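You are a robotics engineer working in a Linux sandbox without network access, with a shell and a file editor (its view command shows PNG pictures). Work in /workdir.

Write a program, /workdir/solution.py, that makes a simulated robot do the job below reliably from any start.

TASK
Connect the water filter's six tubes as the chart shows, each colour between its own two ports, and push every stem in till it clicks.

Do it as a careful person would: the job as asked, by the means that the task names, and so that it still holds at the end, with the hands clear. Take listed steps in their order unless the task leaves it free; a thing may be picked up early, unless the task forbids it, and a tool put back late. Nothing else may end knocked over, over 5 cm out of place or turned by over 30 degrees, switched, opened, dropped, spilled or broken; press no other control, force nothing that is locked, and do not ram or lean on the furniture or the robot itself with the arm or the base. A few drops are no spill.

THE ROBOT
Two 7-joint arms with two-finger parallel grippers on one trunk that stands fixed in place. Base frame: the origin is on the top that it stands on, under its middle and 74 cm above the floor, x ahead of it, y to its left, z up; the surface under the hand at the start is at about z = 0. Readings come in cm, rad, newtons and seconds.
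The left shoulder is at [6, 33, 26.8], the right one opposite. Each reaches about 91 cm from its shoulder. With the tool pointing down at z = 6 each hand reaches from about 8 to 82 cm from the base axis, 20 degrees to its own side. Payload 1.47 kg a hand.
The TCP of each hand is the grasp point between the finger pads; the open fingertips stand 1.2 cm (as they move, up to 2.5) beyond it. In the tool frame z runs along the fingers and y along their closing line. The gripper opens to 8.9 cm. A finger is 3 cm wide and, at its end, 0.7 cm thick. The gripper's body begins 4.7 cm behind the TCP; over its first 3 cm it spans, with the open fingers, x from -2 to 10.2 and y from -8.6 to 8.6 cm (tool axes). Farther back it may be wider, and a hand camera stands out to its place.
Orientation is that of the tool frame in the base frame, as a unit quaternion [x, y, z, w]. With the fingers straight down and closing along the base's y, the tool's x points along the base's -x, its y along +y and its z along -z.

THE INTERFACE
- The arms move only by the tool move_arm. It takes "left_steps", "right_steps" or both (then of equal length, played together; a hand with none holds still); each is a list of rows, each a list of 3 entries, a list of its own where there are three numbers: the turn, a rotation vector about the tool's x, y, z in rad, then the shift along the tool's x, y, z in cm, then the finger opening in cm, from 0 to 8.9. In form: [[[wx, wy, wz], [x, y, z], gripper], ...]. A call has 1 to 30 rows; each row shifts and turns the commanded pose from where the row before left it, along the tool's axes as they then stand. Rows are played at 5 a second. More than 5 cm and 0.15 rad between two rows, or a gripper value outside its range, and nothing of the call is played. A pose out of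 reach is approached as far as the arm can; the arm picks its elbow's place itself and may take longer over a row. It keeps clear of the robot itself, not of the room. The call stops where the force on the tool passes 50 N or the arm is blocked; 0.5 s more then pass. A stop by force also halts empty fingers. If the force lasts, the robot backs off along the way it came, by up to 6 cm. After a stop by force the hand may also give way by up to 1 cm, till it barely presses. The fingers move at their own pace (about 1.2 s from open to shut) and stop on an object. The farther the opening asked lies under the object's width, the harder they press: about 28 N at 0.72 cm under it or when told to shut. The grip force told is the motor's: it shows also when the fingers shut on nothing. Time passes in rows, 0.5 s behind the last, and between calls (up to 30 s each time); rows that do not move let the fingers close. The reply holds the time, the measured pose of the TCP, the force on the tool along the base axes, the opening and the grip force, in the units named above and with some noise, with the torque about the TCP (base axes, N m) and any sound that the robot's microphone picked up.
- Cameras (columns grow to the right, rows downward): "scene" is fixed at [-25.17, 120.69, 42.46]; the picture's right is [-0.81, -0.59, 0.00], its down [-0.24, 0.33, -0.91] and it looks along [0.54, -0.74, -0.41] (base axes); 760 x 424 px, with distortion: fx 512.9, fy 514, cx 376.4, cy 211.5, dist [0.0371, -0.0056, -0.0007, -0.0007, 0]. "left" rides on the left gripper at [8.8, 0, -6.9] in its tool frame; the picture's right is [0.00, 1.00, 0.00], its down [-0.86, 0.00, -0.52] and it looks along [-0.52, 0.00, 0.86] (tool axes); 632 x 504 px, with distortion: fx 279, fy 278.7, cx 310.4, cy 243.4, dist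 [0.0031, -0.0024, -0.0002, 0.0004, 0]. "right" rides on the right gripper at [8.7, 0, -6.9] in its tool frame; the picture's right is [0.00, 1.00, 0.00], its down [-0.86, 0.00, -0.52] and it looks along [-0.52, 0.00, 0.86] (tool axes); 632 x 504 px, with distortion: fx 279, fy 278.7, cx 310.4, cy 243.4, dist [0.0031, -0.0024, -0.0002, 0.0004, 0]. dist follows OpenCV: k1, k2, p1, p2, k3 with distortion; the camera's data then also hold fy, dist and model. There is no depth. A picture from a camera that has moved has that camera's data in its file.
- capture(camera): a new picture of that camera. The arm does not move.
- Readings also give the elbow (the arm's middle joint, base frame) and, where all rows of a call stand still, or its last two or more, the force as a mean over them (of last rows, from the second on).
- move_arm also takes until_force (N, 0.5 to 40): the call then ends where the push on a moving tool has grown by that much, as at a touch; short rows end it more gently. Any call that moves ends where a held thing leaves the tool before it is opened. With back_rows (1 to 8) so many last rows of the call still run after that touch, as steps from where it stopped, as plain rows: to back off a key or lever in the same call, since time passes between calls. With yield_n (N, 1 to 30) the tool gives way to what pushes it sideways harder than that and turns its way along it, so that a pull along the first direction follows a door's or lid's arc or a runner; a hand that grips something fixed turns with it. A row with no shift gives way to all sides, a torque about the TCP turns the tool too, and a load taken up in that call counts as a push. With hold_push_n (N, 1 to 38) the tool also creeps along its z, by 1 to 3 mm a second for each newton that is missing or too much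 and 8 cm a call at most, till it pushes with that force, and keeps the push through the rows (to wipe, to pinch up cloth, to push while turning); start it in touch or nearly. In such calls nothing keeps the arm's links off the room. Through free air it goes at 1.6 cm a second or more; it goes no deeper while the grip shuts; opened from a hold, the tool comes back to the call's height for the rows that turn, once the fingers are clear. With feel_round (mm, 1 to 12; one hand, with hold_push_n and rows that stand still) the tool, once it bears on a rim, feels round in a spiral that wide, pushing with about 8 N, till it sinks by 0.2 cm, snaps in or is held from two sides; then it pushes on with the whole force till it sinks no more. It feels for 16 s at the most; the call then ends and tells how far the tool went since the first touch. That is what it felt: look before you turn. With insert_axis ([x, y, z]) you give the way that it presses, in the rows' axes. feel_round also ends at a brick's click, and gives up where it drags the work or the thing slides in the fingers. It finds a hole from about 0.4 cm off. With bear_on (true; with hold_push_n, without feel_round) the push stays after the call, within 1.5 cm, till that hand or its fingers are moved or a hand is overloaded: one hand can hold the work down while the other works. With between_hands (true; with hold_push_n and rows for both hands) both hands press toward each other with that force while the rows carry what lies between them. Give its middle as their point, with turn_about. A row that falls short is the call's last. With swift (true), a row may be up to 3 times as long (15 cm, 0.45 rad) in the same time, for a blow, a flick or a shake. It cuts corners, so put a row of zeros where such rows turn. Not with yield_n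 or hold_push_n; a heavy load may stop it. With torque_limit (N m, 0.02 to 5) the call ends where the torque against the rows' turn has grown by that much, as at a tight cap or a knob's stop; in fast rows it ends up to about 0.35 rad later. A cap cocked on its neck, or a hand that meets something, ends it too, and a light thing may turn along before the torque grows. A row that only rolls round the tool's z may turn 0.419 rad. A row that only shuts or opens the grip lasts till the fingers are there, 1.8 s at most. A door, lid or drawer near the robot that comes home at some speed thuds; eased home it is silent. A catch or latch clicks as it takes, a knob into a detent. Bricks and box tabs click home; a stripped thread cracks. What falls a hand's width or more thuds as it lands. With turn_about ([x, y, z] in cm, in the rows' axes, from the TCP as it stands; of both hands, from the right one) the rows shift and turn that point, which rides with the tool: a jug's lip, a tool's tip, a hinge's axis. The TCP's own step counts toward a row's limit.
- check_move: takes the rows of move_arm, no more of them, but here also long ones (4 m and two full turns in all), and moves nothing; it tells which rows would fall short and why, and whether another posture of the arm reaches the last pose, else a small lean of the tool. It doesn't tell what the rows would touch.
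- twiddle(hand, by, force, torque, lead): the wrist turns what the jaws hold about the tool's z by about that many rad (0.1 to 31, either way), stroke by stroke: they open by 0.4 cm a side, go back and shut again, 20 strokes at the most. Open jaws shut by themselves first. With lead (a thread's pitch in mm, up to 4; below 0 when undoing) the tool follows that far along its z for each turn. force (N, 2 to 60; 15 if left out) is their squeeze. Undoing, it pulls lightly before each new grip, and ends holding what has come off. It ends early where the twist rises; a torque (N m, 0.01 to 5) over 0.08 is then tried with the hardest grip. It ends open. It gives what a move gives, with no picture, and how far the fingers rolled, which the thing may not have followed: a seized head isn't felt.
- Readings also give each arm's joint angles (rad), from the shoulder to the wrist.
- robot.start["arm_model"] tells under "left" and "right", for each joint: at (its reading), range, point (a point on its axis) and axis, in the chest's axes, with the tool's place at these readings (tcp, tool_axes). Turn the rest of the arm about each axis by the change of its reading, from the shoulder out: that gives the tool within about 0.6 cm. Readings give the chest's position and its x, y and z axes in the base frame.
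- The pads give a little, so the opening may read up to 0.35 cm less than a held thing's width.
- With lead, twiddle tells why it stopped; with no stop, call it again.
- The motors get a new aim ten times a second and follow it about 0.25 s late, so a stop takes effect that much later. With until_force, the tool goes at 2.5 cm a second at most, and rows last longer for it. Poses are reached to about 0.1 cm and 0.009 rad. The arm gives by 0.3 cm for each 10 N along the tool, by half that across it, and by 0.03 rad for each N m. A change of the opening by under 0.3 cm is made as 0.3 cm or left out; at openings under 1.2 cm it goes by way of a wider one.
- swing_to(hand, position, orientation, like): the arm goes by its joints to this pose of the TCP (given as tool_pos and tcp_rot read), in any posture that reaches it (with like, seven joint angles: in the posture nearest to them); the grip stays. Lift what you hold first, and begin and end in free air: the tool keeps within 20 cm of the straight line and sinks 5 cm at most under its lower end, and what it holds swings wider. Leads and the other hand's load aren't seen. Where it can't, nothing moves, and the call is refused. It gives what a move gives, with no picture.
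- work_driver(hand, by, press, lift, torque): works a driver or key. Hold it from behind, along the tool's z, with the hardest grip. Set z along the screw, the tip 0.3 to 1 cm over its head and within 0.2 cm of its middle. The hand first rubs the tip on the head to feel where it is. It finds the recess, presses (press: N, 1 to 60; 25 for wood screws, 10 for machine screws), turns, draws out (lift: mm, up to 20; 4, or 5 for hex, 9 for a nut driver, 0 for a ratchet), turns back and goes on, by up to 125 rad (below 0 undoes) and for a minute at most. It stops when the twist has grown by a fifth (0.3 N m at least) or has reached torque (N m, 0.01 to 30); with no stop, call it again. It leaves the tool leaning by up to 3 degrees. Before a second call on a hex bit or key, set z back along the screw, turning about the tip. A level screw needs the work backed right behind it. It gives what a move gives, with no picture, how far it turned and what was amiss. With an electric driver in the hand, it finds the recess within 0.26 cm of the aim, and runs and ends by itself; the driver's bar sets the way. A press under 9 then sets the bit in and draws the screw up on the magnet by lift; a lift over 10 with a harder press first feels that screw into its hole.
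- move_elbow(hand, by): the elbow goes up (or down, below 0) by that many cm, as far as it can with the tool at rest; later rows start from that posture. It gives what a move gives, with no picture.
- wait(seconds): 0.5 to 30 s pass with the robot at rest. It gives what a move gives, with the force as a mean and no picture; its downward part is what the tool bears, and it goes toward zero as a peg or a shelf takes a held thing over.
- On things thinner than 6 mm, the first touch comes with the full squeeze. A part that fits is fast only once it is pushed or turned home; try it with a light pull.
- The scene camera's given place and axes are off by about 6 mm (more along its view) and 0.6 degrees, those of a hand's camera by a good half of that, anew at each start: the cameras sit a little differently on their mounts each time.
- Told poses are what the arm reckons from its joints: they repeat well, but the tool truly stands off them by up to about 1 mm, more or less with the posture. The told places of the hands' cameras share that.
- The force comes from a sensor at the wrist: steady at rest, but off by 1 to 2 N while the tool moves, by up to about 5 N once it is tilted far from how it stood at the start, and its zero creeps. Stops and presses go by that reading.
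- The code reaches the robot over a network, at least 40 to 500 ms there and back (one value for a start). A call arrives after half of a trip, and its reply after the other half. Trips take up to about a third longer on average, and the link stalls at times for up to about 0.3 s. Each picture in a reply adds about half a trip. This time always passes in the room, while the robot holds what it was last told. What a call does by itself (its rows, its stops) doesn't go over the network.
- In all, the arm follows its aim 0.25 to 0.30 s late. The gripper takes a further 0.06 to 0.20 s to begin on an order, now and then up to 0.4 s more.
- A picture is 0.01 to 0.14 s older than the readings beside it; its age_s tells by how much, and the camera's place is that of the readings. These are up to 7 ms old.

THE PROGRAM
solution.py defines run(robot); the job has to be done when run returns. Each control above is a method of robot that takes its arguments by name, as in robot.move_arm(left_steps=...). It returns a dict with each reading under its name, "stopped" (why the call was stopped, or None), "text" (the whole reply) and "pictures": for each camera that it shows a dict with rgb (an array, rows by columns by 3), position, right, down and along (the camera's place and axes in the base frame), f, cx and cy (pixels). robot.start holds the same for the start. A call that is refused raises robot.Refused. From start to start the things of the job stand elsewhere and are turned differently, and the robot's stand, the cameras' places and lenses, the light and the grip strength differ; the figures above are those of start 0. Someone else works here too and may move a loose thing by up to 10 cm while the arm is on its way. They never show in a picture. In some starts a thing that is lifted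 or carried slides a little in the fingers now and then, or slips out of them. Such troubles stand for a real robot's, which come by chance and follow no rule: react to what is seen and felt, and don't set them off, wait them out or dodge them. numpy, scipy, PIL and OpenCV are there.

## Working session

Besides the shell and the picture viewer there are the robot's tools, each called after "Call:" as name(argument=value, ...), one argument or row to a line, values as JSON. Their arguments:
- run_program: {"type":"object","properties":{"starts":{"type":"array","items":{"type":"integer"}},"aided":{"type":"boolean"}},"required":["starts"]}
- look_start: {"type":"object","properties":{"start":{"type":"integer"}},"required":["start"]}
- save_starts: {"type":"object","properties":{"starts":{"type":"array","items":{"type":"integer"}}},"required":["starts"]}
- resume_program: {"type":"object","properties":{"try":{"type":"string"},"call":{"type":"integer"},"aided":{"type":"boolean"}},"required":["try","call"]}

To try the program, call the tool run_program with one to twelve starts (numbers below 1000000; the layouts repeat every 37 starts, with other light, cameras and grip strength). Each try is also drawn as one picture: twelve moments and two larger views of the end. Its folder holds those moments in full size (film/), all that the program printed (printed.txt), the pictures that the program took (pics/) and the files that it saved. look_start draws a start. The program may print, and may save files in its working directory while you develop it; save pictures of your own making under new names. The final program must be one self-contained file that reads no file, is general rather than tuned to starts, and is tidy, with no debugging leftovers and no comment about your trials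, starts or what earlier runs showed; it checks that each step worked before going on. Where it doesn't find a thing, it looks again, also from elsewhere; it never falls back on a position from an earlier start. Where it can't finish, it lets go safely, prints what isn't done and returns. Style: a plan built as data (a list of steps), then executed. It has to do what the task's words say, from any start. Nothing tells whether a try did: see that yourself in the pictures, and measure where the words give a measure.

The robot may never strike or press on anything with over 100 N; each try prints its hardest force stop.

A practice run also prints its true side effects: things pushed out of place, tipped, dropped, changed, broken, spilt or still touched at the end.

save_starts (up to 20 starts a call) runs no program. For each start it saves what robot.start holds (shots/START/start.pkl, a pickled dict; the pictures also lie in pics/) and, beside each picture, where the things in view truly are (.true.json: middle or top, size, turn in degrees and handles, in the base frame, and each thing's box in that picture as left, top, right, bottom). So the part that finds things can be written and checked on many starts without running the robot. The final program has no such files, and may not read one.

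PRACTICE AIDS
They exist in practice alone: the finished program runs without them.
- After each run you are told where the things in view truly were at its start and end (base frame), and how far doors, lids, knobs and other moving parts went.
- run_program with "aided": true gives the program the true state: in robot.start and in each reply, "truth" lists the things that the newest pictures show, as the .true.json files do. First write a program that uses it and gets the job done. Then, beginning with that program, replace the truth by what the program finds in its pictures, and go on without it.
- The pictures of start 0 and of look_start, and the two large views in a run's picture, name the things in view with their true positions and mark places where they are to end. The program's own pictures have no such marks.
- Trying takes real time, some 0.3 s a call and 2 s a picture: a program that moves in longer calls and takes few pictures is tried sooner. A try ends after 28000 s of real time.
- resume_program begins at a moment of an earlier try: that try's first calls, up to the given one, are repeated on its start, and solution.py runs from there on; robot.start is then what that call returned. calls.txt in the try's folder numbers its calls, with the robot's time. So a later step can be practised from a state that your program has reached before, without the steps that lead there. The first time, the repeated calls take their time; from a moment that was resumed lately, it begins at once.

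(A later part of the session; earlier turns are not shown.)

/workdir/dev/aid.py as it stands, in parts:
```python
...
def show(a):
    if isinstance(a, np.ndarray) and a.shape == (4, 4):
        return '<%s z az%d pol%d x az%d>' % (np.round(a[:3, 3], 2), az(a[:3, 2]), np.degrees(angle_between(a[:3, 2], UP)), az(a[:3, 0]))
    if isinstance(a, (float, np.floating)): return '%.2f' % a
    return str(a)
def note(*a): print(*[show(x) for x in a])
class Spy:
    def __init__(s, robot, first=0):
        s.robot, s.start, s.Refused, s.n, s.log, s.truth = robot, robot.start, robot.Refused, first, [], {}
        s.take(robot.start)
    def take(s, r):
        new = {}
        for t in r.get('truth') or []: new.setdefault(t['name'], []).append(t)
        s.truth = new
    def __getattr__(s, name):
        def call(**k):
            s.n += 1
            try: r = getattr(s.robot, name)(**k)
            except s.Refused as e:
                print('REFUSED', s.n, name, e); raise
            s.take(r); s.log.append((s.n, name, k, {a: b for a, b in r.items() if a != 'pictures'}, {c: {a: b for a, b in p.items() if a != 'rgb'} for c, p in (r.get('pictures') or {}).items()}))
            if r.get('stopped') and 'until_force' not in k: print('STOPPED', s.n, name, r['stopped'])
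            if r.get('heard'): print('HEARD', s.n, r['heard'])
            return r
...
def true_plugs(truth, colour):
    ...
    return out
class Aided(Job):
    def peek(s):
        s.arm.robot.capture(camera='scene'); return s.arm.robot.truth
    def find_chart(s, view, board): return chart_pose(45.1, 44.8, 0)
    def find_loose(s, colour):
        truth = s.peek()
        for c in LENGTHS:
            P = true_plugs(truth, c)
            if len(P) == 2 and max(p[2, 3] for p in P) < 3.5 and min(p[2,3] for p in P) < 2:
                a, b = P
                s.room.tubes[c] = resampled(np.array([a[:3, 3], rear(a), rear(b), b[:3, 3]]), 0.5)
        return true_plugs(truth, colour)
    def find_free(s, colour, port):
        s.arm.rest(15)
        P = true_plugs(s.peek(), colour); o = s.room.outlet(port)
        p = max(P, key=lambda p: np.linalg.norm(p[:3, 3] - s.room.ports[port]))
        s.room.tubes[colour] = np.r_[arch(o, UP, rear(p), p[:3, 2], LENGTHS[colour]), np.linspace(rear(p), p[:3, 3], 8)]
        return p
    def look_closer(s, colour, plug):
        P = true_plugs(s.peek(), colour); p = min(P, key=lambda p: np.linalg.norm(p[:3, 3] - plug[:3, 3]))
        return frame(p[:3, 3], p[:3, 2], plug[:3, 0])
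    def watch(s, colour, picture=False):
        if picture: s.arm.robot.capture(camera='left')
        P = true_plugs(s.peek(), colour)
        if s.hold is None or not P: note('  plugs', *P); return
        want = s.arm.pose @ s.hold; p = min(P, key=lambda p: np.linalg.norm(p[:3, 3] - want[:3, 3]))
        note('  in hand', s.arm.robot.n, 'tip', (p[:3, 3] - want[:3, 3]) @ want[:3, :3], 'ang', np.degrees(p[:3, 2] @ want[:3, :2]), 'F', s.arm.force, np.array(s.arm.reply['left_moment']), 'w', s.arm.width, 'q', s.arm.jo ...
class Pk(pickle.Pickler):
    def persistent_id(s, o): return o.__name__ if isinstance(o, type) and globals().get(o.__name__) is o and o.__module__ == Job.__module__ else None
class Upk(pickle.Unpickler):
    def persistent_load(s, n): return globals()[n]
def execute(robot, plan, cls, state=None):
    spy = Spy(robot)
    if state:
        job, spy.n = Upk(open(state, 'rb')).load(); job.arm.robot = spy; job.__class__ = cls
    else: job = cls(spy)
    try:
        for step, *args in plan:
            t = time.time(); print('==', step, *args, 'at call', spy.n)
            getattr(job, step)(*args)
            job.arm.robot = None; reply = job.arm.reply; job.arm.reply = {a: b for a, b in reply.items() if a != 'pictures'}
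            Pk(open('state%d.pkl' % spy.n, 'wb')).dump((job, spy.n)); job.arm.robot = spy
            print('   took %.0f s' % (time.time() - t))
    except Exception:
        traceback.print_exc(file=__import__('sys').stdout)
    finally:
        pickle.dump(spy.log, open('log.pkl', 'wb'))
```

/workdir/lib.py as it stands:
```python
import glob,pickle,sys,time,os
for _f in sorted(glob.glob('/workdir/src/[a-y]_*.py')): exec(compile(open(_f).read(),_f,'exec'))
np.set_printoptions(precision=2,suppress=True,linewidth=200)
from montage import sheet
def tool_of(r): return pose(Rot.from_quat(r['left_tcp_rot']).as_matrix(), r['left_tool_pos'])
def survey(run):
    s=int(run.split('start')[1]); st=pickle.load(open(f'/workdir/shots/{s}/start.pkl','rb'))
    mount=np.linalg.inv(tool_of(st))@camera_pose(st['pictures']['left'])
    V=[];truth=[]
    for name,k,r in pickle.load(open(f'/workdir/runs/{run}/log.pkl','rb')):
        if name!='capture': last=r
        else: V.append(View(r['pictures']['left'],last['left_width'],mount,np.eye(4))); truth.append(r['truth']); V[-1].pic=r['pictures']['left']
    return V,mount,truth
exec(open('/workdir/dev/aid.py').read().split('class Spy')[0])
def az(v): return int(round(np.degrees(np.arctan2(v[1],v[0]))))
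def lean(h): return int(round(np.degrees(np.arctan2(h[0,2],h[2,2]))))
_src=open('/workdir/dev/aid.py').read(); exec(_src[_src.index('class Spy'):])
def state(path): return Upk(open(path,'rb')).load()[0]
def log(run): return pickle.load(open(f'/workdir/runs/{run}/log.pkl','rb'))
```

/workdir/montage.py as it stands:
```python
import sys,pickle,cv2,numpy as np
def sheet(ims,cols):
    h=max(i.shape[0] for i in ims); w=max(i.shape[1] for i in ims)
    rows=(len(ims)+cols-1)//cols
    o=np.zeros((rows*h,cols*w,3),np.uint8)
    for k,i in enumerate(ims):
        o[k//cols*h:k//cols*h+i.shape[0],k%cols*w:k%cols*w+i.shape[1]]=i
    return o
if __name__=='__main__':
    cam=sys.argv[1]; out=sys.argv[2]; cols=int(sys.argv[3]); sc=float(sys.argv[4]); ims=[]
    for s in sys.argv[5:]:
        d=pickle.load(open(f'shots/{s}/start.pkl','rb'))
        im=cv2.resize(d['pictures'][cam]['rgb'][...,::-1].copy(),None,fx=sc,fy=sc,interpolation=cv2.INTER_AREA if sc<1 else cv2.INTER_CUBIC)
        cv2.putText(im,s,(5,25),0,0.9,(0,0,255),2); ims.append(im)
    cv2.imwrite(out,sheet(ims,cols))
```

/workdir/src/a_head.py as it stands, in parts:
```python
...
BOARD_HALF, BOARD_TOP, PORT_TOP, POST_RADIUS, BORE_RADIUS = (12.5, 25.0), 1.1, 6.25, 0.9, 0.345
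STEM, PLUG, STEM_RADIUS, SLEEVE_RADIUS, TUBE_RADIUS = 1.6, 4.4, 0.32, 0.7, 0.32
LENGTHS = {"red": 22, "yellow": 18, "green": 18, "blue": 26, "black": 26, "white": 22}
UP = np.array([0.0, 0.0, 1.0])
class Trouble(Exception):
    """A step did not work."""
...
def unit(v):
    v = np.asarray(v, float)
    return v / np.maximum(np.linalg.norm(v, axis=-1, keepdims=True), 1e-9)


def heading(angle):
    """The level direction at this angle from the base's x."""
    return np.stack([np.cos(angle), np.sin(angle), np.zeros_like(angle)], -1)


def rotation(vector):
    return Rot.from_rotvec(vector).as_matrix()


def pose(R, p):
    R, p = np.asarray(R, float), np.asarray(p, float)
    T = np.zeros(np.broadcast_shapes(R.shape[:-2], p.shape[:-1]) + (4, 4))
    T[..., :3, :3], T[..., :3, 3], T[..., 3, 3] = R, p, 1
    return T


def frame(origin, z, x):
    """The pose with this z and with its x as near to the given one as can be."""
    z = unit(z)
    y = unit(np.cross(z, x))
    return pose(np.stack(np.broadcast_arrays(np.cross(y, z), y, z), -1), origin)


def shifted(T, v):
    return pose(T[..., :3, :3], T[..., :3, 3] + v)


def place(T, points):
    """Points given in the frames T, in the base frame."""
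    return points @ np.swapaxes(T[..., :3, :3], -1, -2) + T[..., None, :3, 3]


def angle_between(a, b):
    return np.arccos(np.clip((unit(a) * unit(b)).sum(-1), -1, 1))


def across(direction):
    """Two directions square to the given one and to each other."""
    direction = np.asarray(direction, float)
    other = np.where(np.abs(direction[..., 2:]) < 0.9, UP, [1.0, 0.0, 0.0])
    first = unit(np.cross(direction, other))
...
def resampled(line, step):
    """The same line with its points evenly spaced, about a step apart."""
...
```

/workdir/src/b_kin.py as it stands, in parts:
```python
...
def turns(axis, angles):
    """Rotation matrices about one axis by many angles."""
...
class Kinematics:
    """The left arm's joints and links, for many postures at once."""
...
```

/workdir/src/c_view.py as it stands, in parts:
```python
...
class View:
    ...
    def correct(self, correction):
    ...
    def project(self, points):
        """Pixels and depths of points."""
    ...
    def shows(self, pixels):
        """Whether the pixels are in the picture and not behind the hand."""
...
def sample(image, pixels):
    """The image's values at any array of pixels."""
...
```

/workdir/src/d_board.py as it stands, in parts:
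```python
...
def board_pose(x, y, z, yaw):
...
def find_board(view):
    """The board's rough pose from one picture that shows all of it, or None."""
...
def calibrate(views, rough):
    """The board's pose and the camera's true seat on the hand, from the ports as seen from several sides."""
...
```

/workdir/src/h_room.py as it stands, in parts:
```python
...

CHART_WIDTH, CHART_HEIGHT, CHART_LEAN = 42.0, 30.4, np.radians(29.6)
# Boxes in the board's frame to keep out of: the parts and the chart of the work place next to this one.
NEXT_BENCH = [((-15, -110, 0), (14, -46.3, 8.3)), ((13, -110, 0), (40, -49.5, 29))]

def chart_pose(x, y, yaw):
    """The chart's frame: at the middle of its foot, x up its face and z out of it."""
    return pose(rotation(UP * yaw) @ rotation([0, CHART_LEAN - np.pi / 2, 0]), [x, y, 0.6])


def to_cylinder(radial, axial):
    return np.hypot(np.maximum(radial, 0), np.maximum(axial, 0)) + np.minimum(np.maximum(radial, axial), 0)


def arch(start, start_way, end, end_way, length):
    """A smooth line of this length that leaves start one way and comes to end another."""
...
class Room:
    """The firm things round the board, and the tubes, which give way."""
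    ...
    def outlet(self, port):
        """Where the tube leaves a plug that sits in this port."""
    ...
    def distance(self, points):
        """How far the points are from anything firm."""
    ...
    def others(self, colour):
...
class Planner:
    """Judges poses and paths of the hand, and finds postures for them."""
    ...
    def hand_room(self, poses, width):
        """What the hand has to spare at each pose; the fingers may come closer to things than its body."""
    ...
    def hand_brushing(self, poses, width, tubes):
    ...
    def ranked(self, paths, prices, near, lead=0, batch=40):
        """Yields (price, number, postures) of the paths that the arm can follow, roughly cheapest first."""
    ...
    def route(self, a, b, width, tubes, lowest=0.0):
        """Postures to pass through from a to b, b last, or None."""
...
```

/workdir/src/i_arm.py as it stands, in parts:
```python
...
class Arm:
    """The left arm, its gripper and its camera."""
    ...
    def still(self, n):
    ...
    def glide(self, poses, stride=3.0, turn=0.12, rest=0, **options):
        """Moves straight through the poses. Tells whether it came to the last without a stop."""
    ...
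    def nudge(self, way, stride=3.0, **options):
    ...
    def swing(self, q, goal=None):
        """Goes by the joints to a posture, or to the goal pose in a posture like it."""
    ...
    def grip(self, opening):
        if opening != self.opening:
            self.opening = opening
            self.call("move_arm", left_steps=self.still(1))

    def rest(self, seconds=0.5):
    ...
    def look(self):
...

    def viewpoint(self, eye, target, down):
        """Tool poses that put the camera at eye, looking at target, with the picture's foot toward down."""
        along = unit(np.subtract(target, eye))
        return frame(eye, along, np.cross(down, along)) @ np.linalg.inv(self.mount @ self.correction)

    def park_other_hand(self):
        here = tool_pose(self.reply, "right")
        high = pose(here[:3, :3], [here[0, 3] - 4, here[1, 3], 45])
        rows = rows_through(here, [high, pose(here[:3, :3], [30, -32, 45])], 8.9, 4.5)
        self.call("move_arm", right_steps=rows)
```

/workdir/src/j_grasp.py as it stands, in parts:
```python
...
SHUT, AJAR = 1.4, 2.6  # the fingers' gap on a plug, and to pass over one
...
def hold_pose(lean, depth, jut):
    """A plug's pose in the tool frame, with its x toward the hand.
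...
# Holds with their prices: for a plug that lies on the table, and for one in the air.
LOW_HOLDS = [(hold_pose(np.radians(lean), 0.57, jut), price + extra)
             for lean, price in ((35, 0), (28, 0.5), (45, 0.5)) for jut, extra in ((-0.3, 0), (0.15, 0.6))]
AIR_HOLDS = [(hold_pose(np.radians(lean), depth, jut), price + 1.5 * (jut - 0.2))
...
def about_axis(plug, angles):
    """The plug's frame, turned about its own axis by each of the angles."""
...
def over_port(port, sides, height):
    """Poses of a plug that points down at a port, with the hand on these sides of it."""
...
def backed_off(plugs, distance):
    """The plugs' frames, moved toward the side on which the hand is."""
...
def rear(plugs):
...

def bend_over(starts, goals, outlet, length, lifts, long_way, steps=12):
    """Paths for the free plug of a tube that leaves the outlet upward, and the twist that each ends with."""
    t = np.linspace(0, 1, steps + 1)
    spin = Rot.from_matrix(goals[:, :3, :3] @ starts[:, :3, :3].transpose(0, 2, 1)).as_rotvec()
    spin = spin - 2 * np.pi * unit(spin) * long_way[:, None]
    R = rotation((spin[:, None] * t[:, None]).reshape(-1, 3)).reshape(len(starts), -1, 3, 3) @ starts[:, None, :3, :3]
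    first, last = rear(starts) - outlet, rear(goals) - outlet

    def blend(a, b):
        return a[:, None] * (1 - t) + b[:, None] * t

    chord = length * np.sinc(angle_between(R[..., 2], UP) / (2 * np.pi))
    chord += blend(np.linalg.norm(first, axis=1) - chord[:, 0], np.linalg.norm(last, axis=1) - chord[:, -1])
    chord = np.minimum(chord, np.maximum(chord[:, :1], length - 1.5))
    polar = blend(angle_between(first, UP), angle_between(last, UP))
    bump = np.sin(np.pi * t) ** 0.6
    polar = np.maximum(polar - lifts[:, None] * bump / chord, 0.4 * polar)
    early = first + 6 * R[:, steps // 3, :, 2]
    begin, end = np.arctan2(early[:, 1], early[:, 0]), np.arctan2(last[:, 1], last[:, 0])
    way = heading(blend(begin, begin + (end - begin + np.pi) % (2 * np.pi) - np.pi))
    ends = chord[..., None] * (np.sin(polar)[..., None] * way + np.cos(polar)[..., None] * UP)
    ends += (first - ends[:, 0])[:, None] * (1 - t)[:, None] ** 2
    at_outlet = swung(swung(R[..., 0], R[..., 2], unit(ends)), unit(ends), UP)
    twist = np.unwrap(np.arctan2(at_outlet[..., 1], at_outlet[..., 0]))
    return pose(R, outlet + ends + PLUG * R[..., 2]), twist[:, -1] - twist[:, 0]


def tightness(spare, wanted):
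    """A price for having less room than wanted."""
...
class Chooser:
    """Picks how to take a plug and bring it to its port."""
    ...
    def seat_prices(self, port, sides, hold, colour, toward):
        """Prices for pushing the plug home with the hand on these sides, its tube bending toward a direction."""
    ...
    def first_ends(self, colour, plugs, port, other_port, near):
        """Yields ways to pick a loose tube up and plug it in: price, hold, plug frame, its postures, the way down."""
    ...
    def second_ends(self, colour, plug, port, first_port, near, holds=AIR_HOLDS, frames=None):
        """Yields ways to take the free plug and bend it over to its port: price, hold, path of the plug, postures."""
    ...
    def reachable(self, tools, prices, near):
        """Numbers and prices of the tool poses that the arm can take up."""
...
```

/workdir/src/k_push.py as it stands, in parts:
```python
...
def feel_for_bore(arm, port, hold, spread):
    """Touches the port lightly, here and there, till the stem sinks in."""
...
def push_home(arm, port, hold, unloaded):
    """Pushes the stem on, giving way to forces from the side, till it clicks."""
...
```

```bash
cd /workdir && python3 - <<'EOF'
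s=open('src/i_arm.py').read()
old=s[s.index("    def viewpoint("):s.index("    def park_other_hand")]
new='''    def viewpoint(self, eye, target, foot):
        """Tool poses that put the camera at eye and show the target above the fingers, the picture's foot as given."""
        along = unit(np.subtract(target, eye))
        camera = frame(eye, along, np.cross(foot, along)) @ pose(rotation([-0.28, 0, 0]), np.zeros(3))
        return camera @ np.linalg.inv(self.mount @ self.correction)

'''
s=s.replace(old,new)
s=s.replace('''        if opening != self.opening:
            self.opening = opening
            self.call("move_arm", left_steps=self.still(1))
''','''        if opening != self.opening or abs(self.width - opening) > 0.3:
            self.opening = opening
            self.call("move_arm", left_steps=self.still(1))
''')
open('src/i_arm.py','w').write(s)

s=open('src/j_grasp.py').read()
s=s.replace('''LOW_HOLDS = [(hold_pose(np.radians(lean), 0.57, jut), price + extra)
             for lean, price in ((35, 0), (28, 0.5), (45, 0.5)) for jut, extra in ((-0.3, 0), (0.15, 0.6))]''','''LOW_HOLDS = [(hold_pose(np.radians(lean), 0.6, jut), price + extra)
             for lean, price in ((27, 0), (34, 0.6)) for jut, extra in ((-0.2, 0), (0.15, 1.0))]''')
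s=s.replace("def bend_over(starts, goals, outlet, length, lifts, long_way, steps=12):","def bend_over(starts, goals, outlet, length, lifts, long_way, steps=9):")
s+='''
    def viewpoint(self, arm, target, eyes, prices, opening):
        """The best pose and posture to see the target from one of these eyes, or None."""
        rays = target + (eyes - target)[:, None] * np.linspace(0.15, 0.9, 16)[:, None]
        hidden = self.room.distance(rays).min(1) < 0.3
        first, second = across(unit(target - eyes))
        roll = np.radians(np.arange(0, 360, 30))[:, None, None]
        tools = arm.viewpoint(eyes, target, np.cos(roll) * first + np.sin(roll) * second).reshape(-1, 4, 4)
        prices = np.tile(prices + 5 * hidden, len(roll)) + tightness(self.planner.hand_room(tools, opening) - 1.5, 2)
        prices += 6 * self.planner.hand_brushing(tools, opening + 3, self.room.tubes.values())
        prices += 0.6 * Rot.from_matrix(tools[:, :3, :3] @ arm.pose[:3, :3].T).magnitude()
        for _, k, postures in self.planner.ranked(tools[:, None], prices, arm.joints, batch=16):
            yield tools[k], postures[0]
'''
open('src/j_grasp.py','w').write(s)
EOF
cat > src/m_job.py <<'EOF'
# ---------------------------------------------------------------- the job's steps

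# Eye, target and the heading of the picture's foot, in the board's frame, for the views of its ports.
PORT_VIEWS = [((-6, 9, 31), (-2, 7, 6), 0), ((1, 2, 31), (0, 7, 6), 70), ((1, 14, 31), (0, 7, 6), -70),
              ((7, 0, 33), (0, 2, 6), -150), ((1, -3, 31), (0, -8, 6), -80), ((-5, -9, 31), (-1, -7, 6), 0)]
GRID = np.stack(np.meshgrid(*[np.array([0, -1, 1])] * 3), -1).reshape(-1, 3)


class Job:
    def __init__(self, robot):
        self.arm = Arm(robot)
        self.hold = None
        self.backdrop = {}

    # ---- getting about

    def travel(self, q, goal=None, lowest=0.0, colour=None):
        """Swings the arm to a posture by a free way. Tells whether there was one."""
        stops = self.planner.route(self.arm.joints, q, self.arm.opening, self.room.others(colour), lowest)
        return stops is not None and all(self.arm.swing(stop, goal if stop is q else None) for stop in stops)

    def follow(self, postures, tools):
        for q, tool in zip(postures, tools):
            if not self.arm.swing(q, tool):
                raise Trouble("the arm did not get through")

    def view_from(self, target, eyes, prices):
        """A picture of the target from the best of these eyes that the arm gets to."""
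        for _, (tool, q) in zip(range(4), self.chooser.viewpoint(self.arm, target, eyes, prices, self.arm.opening)):
            if self.travel(q, tool):
                view = self.arm.look()
                view.stand = (q, tool)
                return view
        raise Trouble("no place to look from")

    def view_near(self, target, eye):
        return self.view_from(target, eye + 4.0 * GRID, 0.7 * np.abs(GRID).sum(1))

    def views_of_plug(self, plug, angles):
        """Close pictures of a plug from these angles round its axis."""
        middle, views = plug[:3, 3] - 2.5 * plug[:3, 2], []
        for angle in angles:
            wanted = about_axis(plug, np.radians(angle))[:3, :3] @ unit([1, 0, 0.15])
            ways = unit(wanted + 0.3 * np.r_[GRID, 2.5 * GRID[1:]])
            prices = 6 * angle_between(ways, wanted) ** 2 + 8 * np.maximum(np.abs(ways @ plug[:3, 2]) - 0.5, 0)
            for view in views:
                prices += 12 * np.maximum(0.5 - angle_between(ways, view.eye - middle), 0)
            views.append(self.view_from(middle, np.r_[middle + 18 * ways, middle + 23 * ways], np.r_[prices, prices + 1]))
        return views

    def views_over(self, port):
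        """Pictures from above of all the room in which a tube that sits in this port may hang."""
        target = (self.room.ports[port] + self.room.board[:3, 3]) / 2 * [1, 1, 0] + 12 * UP
        target[1] = self.room.ports[port][1]
        return [self.view_near(target, target + offset) for offset in ((-12, -16, 38), (-12, 16, 38), (12, 0, 42))]

    # ---- steps

    def make_room(self):
        self.arm.park_other_hand()
        self.arm.opening = 0.0
        self.arm.nudge(UP * max(0, 38 - self.arm.aim[2, 3]))

    def survey(self):
        arm = self.arm
        arm.glide([arm.viewpoint((25, 48, 45), (26, 48, 6), heading(0.0))], 4.5, 0.14)
        views = [arm.look()]
        rough = find_board(views[0])
        self.furnish(board_pose(*rough), views[0])
        for eye, target, foot in PORT_VIEWS:
            eye, target = place(self.room.board, np.array([eye, target]))
            tool = arm.viewpoint(eye, target, heading(rough[3] + np.radians(foot)))
            postures, price = self.planner.postures(tool[None, None], arm.joints)
            if np.isfinite(price[0]) and self.travel(postures[0, 0], tool):
                views.append(arm.look())
        board, arm.correction = calibrate(views, rough)
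        self.furnish(board, views[0])

    def furnish(self, board, overview):
        self.room = Room(board, self.find_chart(overview, board))
        self.planner = Planner(self.arm.kinematics, self.room)
        self.chooser = Chooser(self.planner)

    def first_end(self, colour, port, other_port):
        arm = self.arm
        self.backdrop[colour] = self.views_over(port)
        plugs = self.find_loose(colour)
        ways = self.chooser.first_ends(colour, plugs, port, other_port, arm.joints)
        if not ways:
            raise Trouble("no way to take it")
        price, hold, plug, postures, down, down_postures = ways[0]
        note("first", colour, port, price, hold, plug, down[-1] @ hold, postures[1], down_postures[-1])
        plug = self.look_closer(colour, plug, (-25, 25))
        self.take(colour, plug, hold, postures[0])
        self.lift(colour)
        if not self.travel(down_postures[0], down[0], lowest=28, colour=colour):
            raise Trouble("no free way for the arm")
        self.follow(down_postures[1:-1], down[1:-1])
        self.insert(colour, port)
        self.room.tubes[colour] = np.linspace(self.room.outlet(port), self.room.outlet(port) + UP * 18, 40)

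    def second_end(self, colour, port, first_port):
        arm = self.arm
        plug = self.find_free(colour, first_port)
        way = next(self.chooser.second_ends(colour, plug, port, first_port, arm.joints), None)
        if way is None:
            raise Trouble("no way to take it")
        plug = self.look_closer(colour, way[2][1], (-35, 35, 0))
        way = next(self.chooser.second_ends(colour, plug, port, first_port, arm.joints), None)
        price, hold, path, postures, twist = way
        note("second", colour, port, price, hold, path[1], path[-1], twist, postures[1], postures[-1])
        self.take(colour, path[1], hold, postures[0])
        self.follow(postures[2:-1], path[2:-1] @ np.linalg.inv(hold))
        self.insert(colour, port)
        self.room.tubes[colour] = arch(self.room.outlet(first_port), UP, self.room.outlet(port), -UP, LENGTHS[colour])

    # ---- their parts

    def take(self, colour, plug, hold, posture):
        arm, from_plug = self.arm, np.linalg.inv(hold)
        if not self.travel(posture, backed_off(plug, 6) @ from_plug):
            raise Trouble("no free way for the arm")
        arm.opening = AJAR
        arm.glide([backed_off(plug, 1.6) @ from_plug], 1.2)
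        if not arm.glide([plug @ from_plug], 0.4, until_force=8):
            raise Trouble("the fingers met something")
        arm.grip(0)
        self.hold = hold
        self.watch(colour, True)
        if abs(arm.width - SHUT) > 0.2:
            raise Trouble("the fingers did not get the plug")

    def lift(self, colour):
        self.arm.nudge(UP * 30, 2.5)

    def insert(self, colour, name):
        arm, port = self.arm, self.room.ports[name]
        arm.rest()
        unloaded = arm.force
        self.watch(colour, True)
        side = (arm.aim @ self.hold)[:3, 0]
        feel_for_bore(arm, port, self.hold, 0.08 ** 2 * np.eye(3) + 0.15 ** 2 * np.outer(side, side))
        if not push_home(arm, port, self.hold, unloaded):
            self.watch(colour, True)
            raise Trouble("no click")
        arm.glide([shifted(arm.aim, UP * 0.03 * max(0, (arm.force - unloaded)[2] - 2))], 0.3)
        self.watch(colour, True)
        arm.grip(AJAR)
        arm.glide([shifted(arm.aim, 3 * side + 1.5 * UP), shifted(arm.aim, 6 * side + 5 * UP)], 1.5)
        self.room.filled.add(name)
        self.hold = None
        self.watch(colour, True)
EOF
python3 - <<'EOF'
s=open('/workdir/dev/aid.py').read()
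s=s.replace("def note(*a): print(*[show(x) for x in a])","""NOTES = []
def note(*a):
    NOTES.append(' '.join(show(x) for x in a))
    if __name__ in ('__main__', 'lib'): print(NOTES[-1])""")
s=s.replace("print('STOPPED'","note('STOPPED'").replace("print('HEARD'","note('HEARD'").replace("print('REFUSED'","note('REFUSED'")
s=s.replace("""        s.truth = new
""","""        s.truth = new
        for k, v in new.items():
            if len(v) == 2: s.known[k] = v; s.known[k.replace('stem plug', 'tube')] = new.get(k.replace('stem plug', 'tube'))
""").replace("s.take(robot.start)","s.known = {}; s.tag = ''; s.take(robot.start)")
s=s.replace("s.take(r); s.log.append((s.n, name, k,","s.take(r); s.log.append((s.n, name, dict(k, tag=s.tag),")
s=s.replace("            try: r = getattr(s.robot, name)(**k)","            try: r = getattr(s.robot, name)(**k)")
a=s.index("class Aided"); b=s.index("class Pk")
s=s[:a]+'''class Aided(Job):
    def tag(s, *t): s.arm.robot.tag = ' '.join(map(str, t))
    def views_over(s, port):
        s.tag('before', port); v = Job.views_over(s, port); s.tag(); return v
    def find_chart(s, view, board): return chart_pose(45.1, 44.8, 0)
    def find_loose(s, colour):
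        s.tag('zone', colour); y = 80 if colour in ('red', 'green', 'black') else 15
        s.view_near(np.array([31, y, 0]), np.array([31, y, 36])); s.tag()
        truth = s.arm.robot.known
        for c in LENGTHS:
            P = true_plugs(truth, c)
            if len(P) == 2 and max(p[2, 3] for p in P) < 3.5 and min(p[2,3] for p in P) < 2:
                a, b = P
                s.room.tubes[c] = resampled(np.array([a[:3, 3], rear(a), rear(b), b[:3, 3]]), 0.5)
        return true_plugs(truth, colour)
    def find_free(s, colour, port):
        s.tag('after', colour, port); o = s.room.outlet(port)
        for v in s.backdrop[colour]:
            s.travel(*v.stand); s.arm.look(); note('   free', s.arm.reply['clock'], *true_plugs(s.arm.robot.truth, colour))
        s.tag(); P = true_plugs(s.arm.robot.known, colour)
        p = max(P, key=lambda p: np.linalg.norm(p[:3, 3] - s.room.ports[port]))
        s.room.tubes[colour] = np.r_[arch(o, UP, rear(p), p[:3, 2], LENGTHS[colour]), np.linspace(rear(p), p[:3, 3], 8)]
        return p
    def look_closer(s, colour, plug, angles):
        s.tag('close', colour); s.views_of_plug(plug, angles); s.tag()
        P = true_plugs(s.arm.robot.truth, colour); p = min(P, key=lambda p: np.linalg.norm(p[:3, 3] - plug[:3, 3])); note('   closer', s.arm.reply['clock'], p)
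        return frame(p[:3, 3], p[:3, 2], plug[:3, 0])
    def watch(s, colour, picture=False):
        s.tag('held' if s.hold is not None else 'left', colour); s.arm.robot.capture(camera='left'); s.tag()
        P = true_plugs(s.arm.robot.truth, colour)
        if s.hold is None or not P: note('  plugs', *P); return
        want = s.arm.pose @ s.hold; p = min(P, key=lambda p: np.linalg.norm(p[:3, 3] - want[:3, 3]))
        note('  in hand', s.arm.robot.n, 'tip', (p[:3, 3] - want[:3, 3]) @ want[:3, :3], 'ang', np.degrees(p[:3, 2] @ want[:3, :2]), 'F', s.arm.force, np.array(s.arm.reply['left_moment']), 'w', s.arm.width, 'q', s.arm.joints, 't', s.arm.reply['clock'])
'''+s[b:]
a=s.index("def execute(")
s=s[:a]+'''def start_number(robot):
    return next((n for n, f in pickle.load(open('/workdir/dev/fs.pkl', 'rb')).items() if f == (robot.start['pictures']['left']['f'], robot.start['pictures']['right']['f'])), -1)
def execute(robot, plan, cls, state=None):
    spy = Spy(robot); t0 = time.time()
    if state:
        job, spy.n, spy.known = Upk(open(state, 'rb')).load(); job.arm.robot = spy; job.__class__ = cls
    else: job = cls(spy)
    try:
        for step, *args in plan:
            note('==', step, *args, 'at call', spy.n, 'clock', job.arm.reply['clock'], 'real', time.time() - t0)
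            getattr(job, step)(*args)
            job.arm.robot = None; reply = job.arm.reply; job.arm.reply = {a: b for a, b in reply.items() if a != 'pictures'}
            Pk(open('state%d.pkl' % spy.n, 'wb')).dump((job, spy.n, spy.known)); job.arm.robot = spy
            open('notes.txt', 'w').write('\\n'.join(NOTES) + '\\n')
        print('all steps done')
    except Exception:
        note(traceback.format_exc()); print(step, args, traceback.format_exc().strip().split('\\n')[-1])
    finally:
        pickle.dump(spy.log, open('log.pkl', 'wb')); open('notes.txt', 'w').write('\\n'.join(NOTES) + '\\n')
'''
open('/workdir/dev/aid.py','w').write(s)
import pickle
fs={}
for n in range(37):
    st=pickle.load(open(f'/workdir/shots/{n}/start.pkl','rb')); fs[n]=(st['pictures']['left']['f'],st['pictures']['right']['f'])
print(len(set(fs.values()))); pickle.dump(fs,open('/workdir/dev/fs.pkl','wb'))
EOF
cat > t7.py <<'EOF'
from lib import *
st=pickle.load(open('shots/0/start.pkl','rb')); K=Kinematics(st); R=Room(board_pose(31.2,48,0,0),chart_pose(45.1,44.8,0)); P=Planner(K,R); C=Chooser(P)
near=np.array(st['left_joint angles']); sides=np.radians(np.arange(0,360,15))
pairs=[('supply','sediment in'),('sediment out','carbon in'),('carbon out','membrane in'),('membrane pure','polisher in'),('membrane waste','drain'),('polisher out','faucet')]
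for a,b in pairs+[p[::-1] for p in pairs]:
    print(a,'partner at',az(R.ports[b]-R.ports[a]))
    for hold,price in LOW_HOLDS:
        tools=over_port(R.ports[a],sides,-STEM)@np.linalg.inv(hold)
        ok=C.reachable(tools,C.seat_prices(a,sides,hold,'x',R.ports[b]-R.ports[a]),near)
        print('    ',lean(hold),' '.join('%d:%.1f'%(az(heading(sides[k])),p) for k,p in ok))
EOF
python3 t7.py
```

```text
1
supply partner at -145
     27 15:0.1 30:0.0 45:0.0 60:0.1 75:0.1 90:0.2 105:0.4 120:0.5 135:0.8 150:1.8 165:3.4 180:5.0 -165:6.4 -150:7.0 -135:7.1 -120:6.1 -105:4.4 -90:2.8 -75:1.4 -60:0.6 -45:0.5
     27 15:0.1 30:0.0 45:0.0 60:0.1 75:0.1 90:0.2 105:0.4 120:0.5 135:0.8 150:1.8 165:3.4 180:5.0 -165:6.4 -150:7.0 -135:7.0 -120:6.0 -105:4.4 -90:2.8 -75:1.4 -60:0.6 -45:0.5
     34 15:0.1 30:0.0 45:0.0 60:0.1 75:0.1 90:0.2 105:0.4 120:0.5 135:0.8 150:1.8 165:3.4 180:5.0 -165:6.4 -150:7.0 -135:7.0 -120:6.0 -105:4.4 -90:2.8 -75:1.4 -60:0.6 -45:0.5
     34 15:0.1 30:0.0 45:0.0 60:0.1 75:0.1 90:0.2 105:0.4 120:0.5 135:0.8 150:1.8 165:3.4 180:5.0 -165:6.4 -150:7.0 -135:7.1 -120:6.1 -105:4.4 -90:2.8 -75:1.4 -60:0.6 -45:0.5
sediment out partner at -90
     27 45:0.2 60:0.1 75:0.3 90:1.9 -75:6.9
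     27 45:0.2 60:0.1 75:0.0 90:0.0 105:0.9 -105:7.5 -90:7.1 -75:6.6 -60:7.4
     34 45:0.2 60:0.1 75:0.2 90:2.3 -75:6.8
     34 45:0.2 60:0.1 75:0.0 90:0.0 105:1.4 180:3.8 -105:8.0 -90:7.1 -75:6.6
carbon out partner at -90
     27 90:1.9 105:0.3 120:0.1 135:0.3 150:0.4 165:0.5 180:0.7 -165:1.3 -150:2.7 -135:4.6 -120:6.1 -105:7.2
     27 75:0.9 90:0.0 105:0.0 120:0.1 135:0.3 150:0.4 165:0.5 180:0.6 -165:1.3 -150:2.7 -135:4.5 -120:6.1 -105:6.9 -90:7.2 -75:7.6
     34 90:2.3 105:0.2 120:0.1 135:0.2 150:0.4 165:0.5 180:0.7
     34 0:3.8 75:1.4 90:0.0 105:0.0 120:0.1 135:0.2 150:0.4 165:0.5 180:0.7 -90:7.3 -75:8.1
membrane pure partner at -159
     27 -90:3.3 -75:1.1
     27 -120:7.9 -105:3.4 -90:1.5 -75:0.7 -60:2.4
     34 -105:5.0 -90:1.6 -75:0.7
     34 -120:6.7 -105:3.0 -90:1.5 -75:0.7
membrane waste partner at -98
     27 75:0.4 90:1.8
     27 60:2.0 75:0.0 90:0.0 105:0.5 120:3.4
     34 75:0.0 90:0.1 105:2.1
     34 75:0.0 90:0.0 105:0.1 120:2.2
polisher out partner at -148
     27 75:0.4 90:2.1 -90:4.3 -75:1.5 -60:0.6
     27 60:2.0 75:0.2 90:0.3 105:1.3 -105:5.0 -90:2.5 -75:1.2 -60:0.6
     34 75:0.3 90:2.5 -90:4.8 -75:1.4 -60:2.4
     34 75:0.2 90:0.3 105:1.7 -105:5.5 -90:2.5 -75:1.2 -60:0.8
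sediment in partner at 35
     27 90:4.6 105:1.6 120:0.6 135:0.4 150:0.3 165:0.3 180:0.2 -165:0.1 -150:0.1 -135:0.4 -120:0.5 -105:0.7 -90:2.2
     27 75:5.3 90:2.7 105:1.4 120:0.6 135:0.4 150:0.3 165:0.3 180:0.2 -165:0.1 -150:0.1 -135:0.4 -120:0.5 -105:0.4 -90:0.3 -75:1.3
     34 90:5.0 105:1.5 120:0.6 135:0.4 150:0.3 165:0.3 180:0.2 -165:0.2 -150:0.3 -135:1.1 -120:1.0 -90:2.7
     34 75:5.7 90:2.7 105:1.4 120:0.6 135:0.4 150:0.3 165:0.3 180:0.2 -165:0.2 -150:0.3 -120:1.0 -90:0.5 -75:1.8
carbon in partner at 90
     27 60:6.9 75:6.9 -90:1.9 -75:0.3
     27 60:5.6 75:6.6 90:7.0 105:7.5 -105:1.0 -90:0.1 -75:0.1 -60:2.0
     34 75:6.7 -90:2.3 -75:0.2
     34 75:6.6 90:7.0 105:8.0 180:3.8 -105:1.4 -90:0.1 -75:0.1
membrane in partner at 90
     27 165:1.5
     27 135:6.1 150:3.0 165:1.3
     34 135:7.6 150:3.8 165:1.4
     34 135:4.7 150:2.5 165:1.4
polisher in partner at 21
     27 90:3.6 105:1.1 120:0.8 135:0.8 -120:0.6 -105:0.8 -90:2.4
     27 75:4.1 90:1.7 105:0.9 120:0.8 135:0.8 -120:0.6 -105:0.5 -90:0.5 -75:1.6
     34 90:4.0 105:1.2 120:0.9 135:0.8 -120:0.7 -105:0.8 -90:3.0
     34 75:4.4 90:1.8 105:1.0 120:0.9 135:0.8 -120:0.7 -105:0.7 -90:0.7 -75:2.1
drain partner at 82
     27 60:6.1 75:6.9 90:7.0 105:6.2 120:4.7 135:3.1 150:1.8 165:1.2 180:0.9 -165:0.5 -150:0.3 -135:0.2 -120:0.1 -105:0.1 -90:0.1 -75:0.1 -60:0.2 -45:0.2 -30:0.4
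     27 60:6.1 75:6.9 90:7.0 105:6.2 120:4.7 135:3.1 150:1.8 165:1.1 180:0.9 -165:0.5 -150:0.3 -135:0.2 -120:0.1 -105:0.1 -90:0.1 -75:0.1 -60:0.2 -45:0.2 -30:0.4
     34 60:6.1 75:6.9 90:6.9 105:6.2 120:4.8 135:3.2 165:1.6 180:1.5 -150:0.4 -135:0.2 -120:0.1 -105:0.1 -90:0.1 -75:0.1 -60:0.2 -45:0.2 -30:0.4
     34 60:6.1 75:6.9 90:6.9 105:6.2 120:4.7 135:3.2 165:1.6 180:1.4 -150:0.4 -135:0.2 -120:0.1 -105:0.1 -90:0.1 -75:0.1 -60:0.2 -45:0.2 -30:0.4
faucet partner at 32
     27 0:5.3 15:6.5 30:7.1 45:6.8 60:5.8 75:4.3 90:2.6 105:1.3 120:0.8 -150:0.3 -135:0.2 -120:0.2 -105:0.3 -90:0.4 -75:0.5 -60:0.6 -45:1.0 -30:2.1 -15:3.7
     27 0:5.3 15:6.5 30:7.1 45:6.8 60:5.8 75:4.3 90:2.6 105:1.3 120:0.8 -150:0.3 -135:0.2 -120:0.2 -105:0.3 -90:0.4 -75:0.5 -60:0.6 -45:1.0 -30:2.1 -15:3.7
     34 0:5.3 15:6.5 30:7.0 45:6.8 60:5.7 75:4.3 90:2.7 105:1.4 120:1.0 -150:0.4 -135:0.3 -120:0.3 -105:0.4 -90:0.4 -75:0.4 -60:0.5 -45:1.0 -30:2.1 -15:3.7
     34 0:5.3 15:6.5 30:7.0 45:6.8 60:5.7 75:4.3 90:2.7 105:1.4 120:0.9 -150:0.4 -135:0.2 -120:0.3 -105:0.4 -90:0.4 -75:0.4 -60:0.5 -45:1.0 -30:2.1 -15:3.7
```

```bash
cd /workdir && cat >> src/d_board.py <<'EOF'


def chart_pose(x, y, yaw):
    """The chart's frame: at the middle of its foot, x up its face and z out of it."""
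    lean = rotation([0, CHART_LEAN - np.pi / 2, 0])
    return pose(turns(UP, yaw) @ lean, np.stack([x, y, np.full_like(x, 0.6)], -1))


def find_chart(view, board):
    """The pose of the chart's stand beyond the board, from its pale outline against the table."""
    pale = 1 - np.clip((view.rgb[..., 0] - view.rgb[..., 2]) / (view.rgb[..., 0] + 10) / 0.3, 0, 1)
    half = CHART_WIDTH / 2
    edge = [(0, y, 0) for y in np.linspace(-half, half, 24)] + [(x, y, 0) for y in (-half, half) for x in range(1, 13)]
    inward = [(1, 0, 0)] * 24 + [(0, 1, 0)] * 12 + [(0, -1, 0)] * 12
    best = np.r_[place(board, np.array([[16, 0, 0]]))[0, :2], 0]
    for reach, steps in (((5, 12, 0.2), (26, 41, 17)), ((0.6, 1.0, 0.03), (9, 9, 9))):
        tried = best + np.stack(np.meshgrid(*[np.linspace(-r, r, n) for r, n in zip(reach, steps)]), -1).reshape(-1, 3)
        charts = chart_pose(*tried.T)
        inside, outside = [view.project(place(charts, edge + way * np.array(inward)))[0] for way in (0.5, -0.6)]
        scores = ((sample(pale, inside) - sample(pale, outside)) * view.shows(inside) * view.shows(outside)).sum(1)
        best = tried[scores.argmax()]
    if scores.max() < 10:
        raise Trouble("the chart's stand is not seen")
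    return chart_pose(*best)
EOF
python3 - <<'EOF'
s=open('/workdir/src/h_room.py').read()
a=s.index("def chart_pose"); b=s.index("def to_cylinder"); s=s[:a]+s[b:]
s=s.replace("CHART_WIDTH, CHART_HEIGHT, CHART_LEAN = 42.0, 30.4, np.radians(29.6)\n","")
open('/workdir/src/h_room.py','w').write(s)
s=open('/workdir/src/a_head.py').read()
s=s.replace("STEM, PLUG, STEM_RADIUS","CHART_WIDTH, CHART_HEIGHT, CHART_LEAN = 42.0, 30.4, np.radians(29.6)\nSTEM, PLUG, STEM_RADIUS")
open('/workdir/src/a_head.py','w').write(s)
s=open('/workdir/src/m_job.py').read()
s=s.replace("self.find_chart(overview, board)","find_chart(overview, board)")
open('/workdir/src/m_job.py','w').write(s)
s=open('/workdir/dev/aid.py').read()
s=s.replace("    def find_chart(s, view, board): return chart_pose(45.1, 44.8, 0)\n","")
s=s.replace("f == (robot.start['pictures']['left']['f'], robot.start['pictures']['right']['f'])","f == list(robot.start['right_tool_pos']) + list(robot.start['left_tool_pos'])")
open('/workdir/dev/aid.py','w').write(s)
import pickle
fs={}
for n in range(37):
    st=pickle.load(open(f'/workdir/shots/{n}/start.pkl','rb')); fs[n]=list(st['right_tool_pos'])+list(st['left_tool_pos'])
print(len(set(map(tuple,fs.values())))); pickle.dump(fs,open('/workdir/dev/fs.pkl','wb'))
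EOF
cat > t8.py <<'EOF'
from lib import *
ims=[]
for run in ['010_start1','010_start3','010_start20','010_start31']:
    V,m,_=survey(run); r=find_board(V[2]); b,c=calibrate(V[2:9],r); t=time.time(); ch=find_chart(V[2],b); note(ch,az(ch[:3,1])-90,time.time()-t)
    for v in (V[2],V[0]):
        v.correct(c); im=v.rgb[...,::-1].astype(np.uint8).copy()
        pts=resampled(np.array([[0,-21,0],[0,21,0],[30.4,21,0],[30.4,-21,0],[0,-21,0.]]),1)
        for p in v.project(place(ch,pts))[0]: cv2.circle(im,tuple(int(x) for x in p),1,(0,0,255),-1)
        ims.append(im)
cv2.imwrite('v/a.png',cv2.resize(sheet(ims,4),None,fx=.7,fy=.7,interpolation=cv2.INTER_AREA))
EOF
python3 t8.py
```

```text
37
<[46.53 47.78  0.6 ] z az-179 pol60 x az1> 1 0.33
<[46.17 47.    0.6 ] z az179 pol60 x az-1> -1 0.32
<[46.25 49.36  0.6 ] z az-179 pol60 x az1> 1 0.23
<[46.79 47.78  0.6 ] z az-180 pol60 x az0> 0 0.25
```

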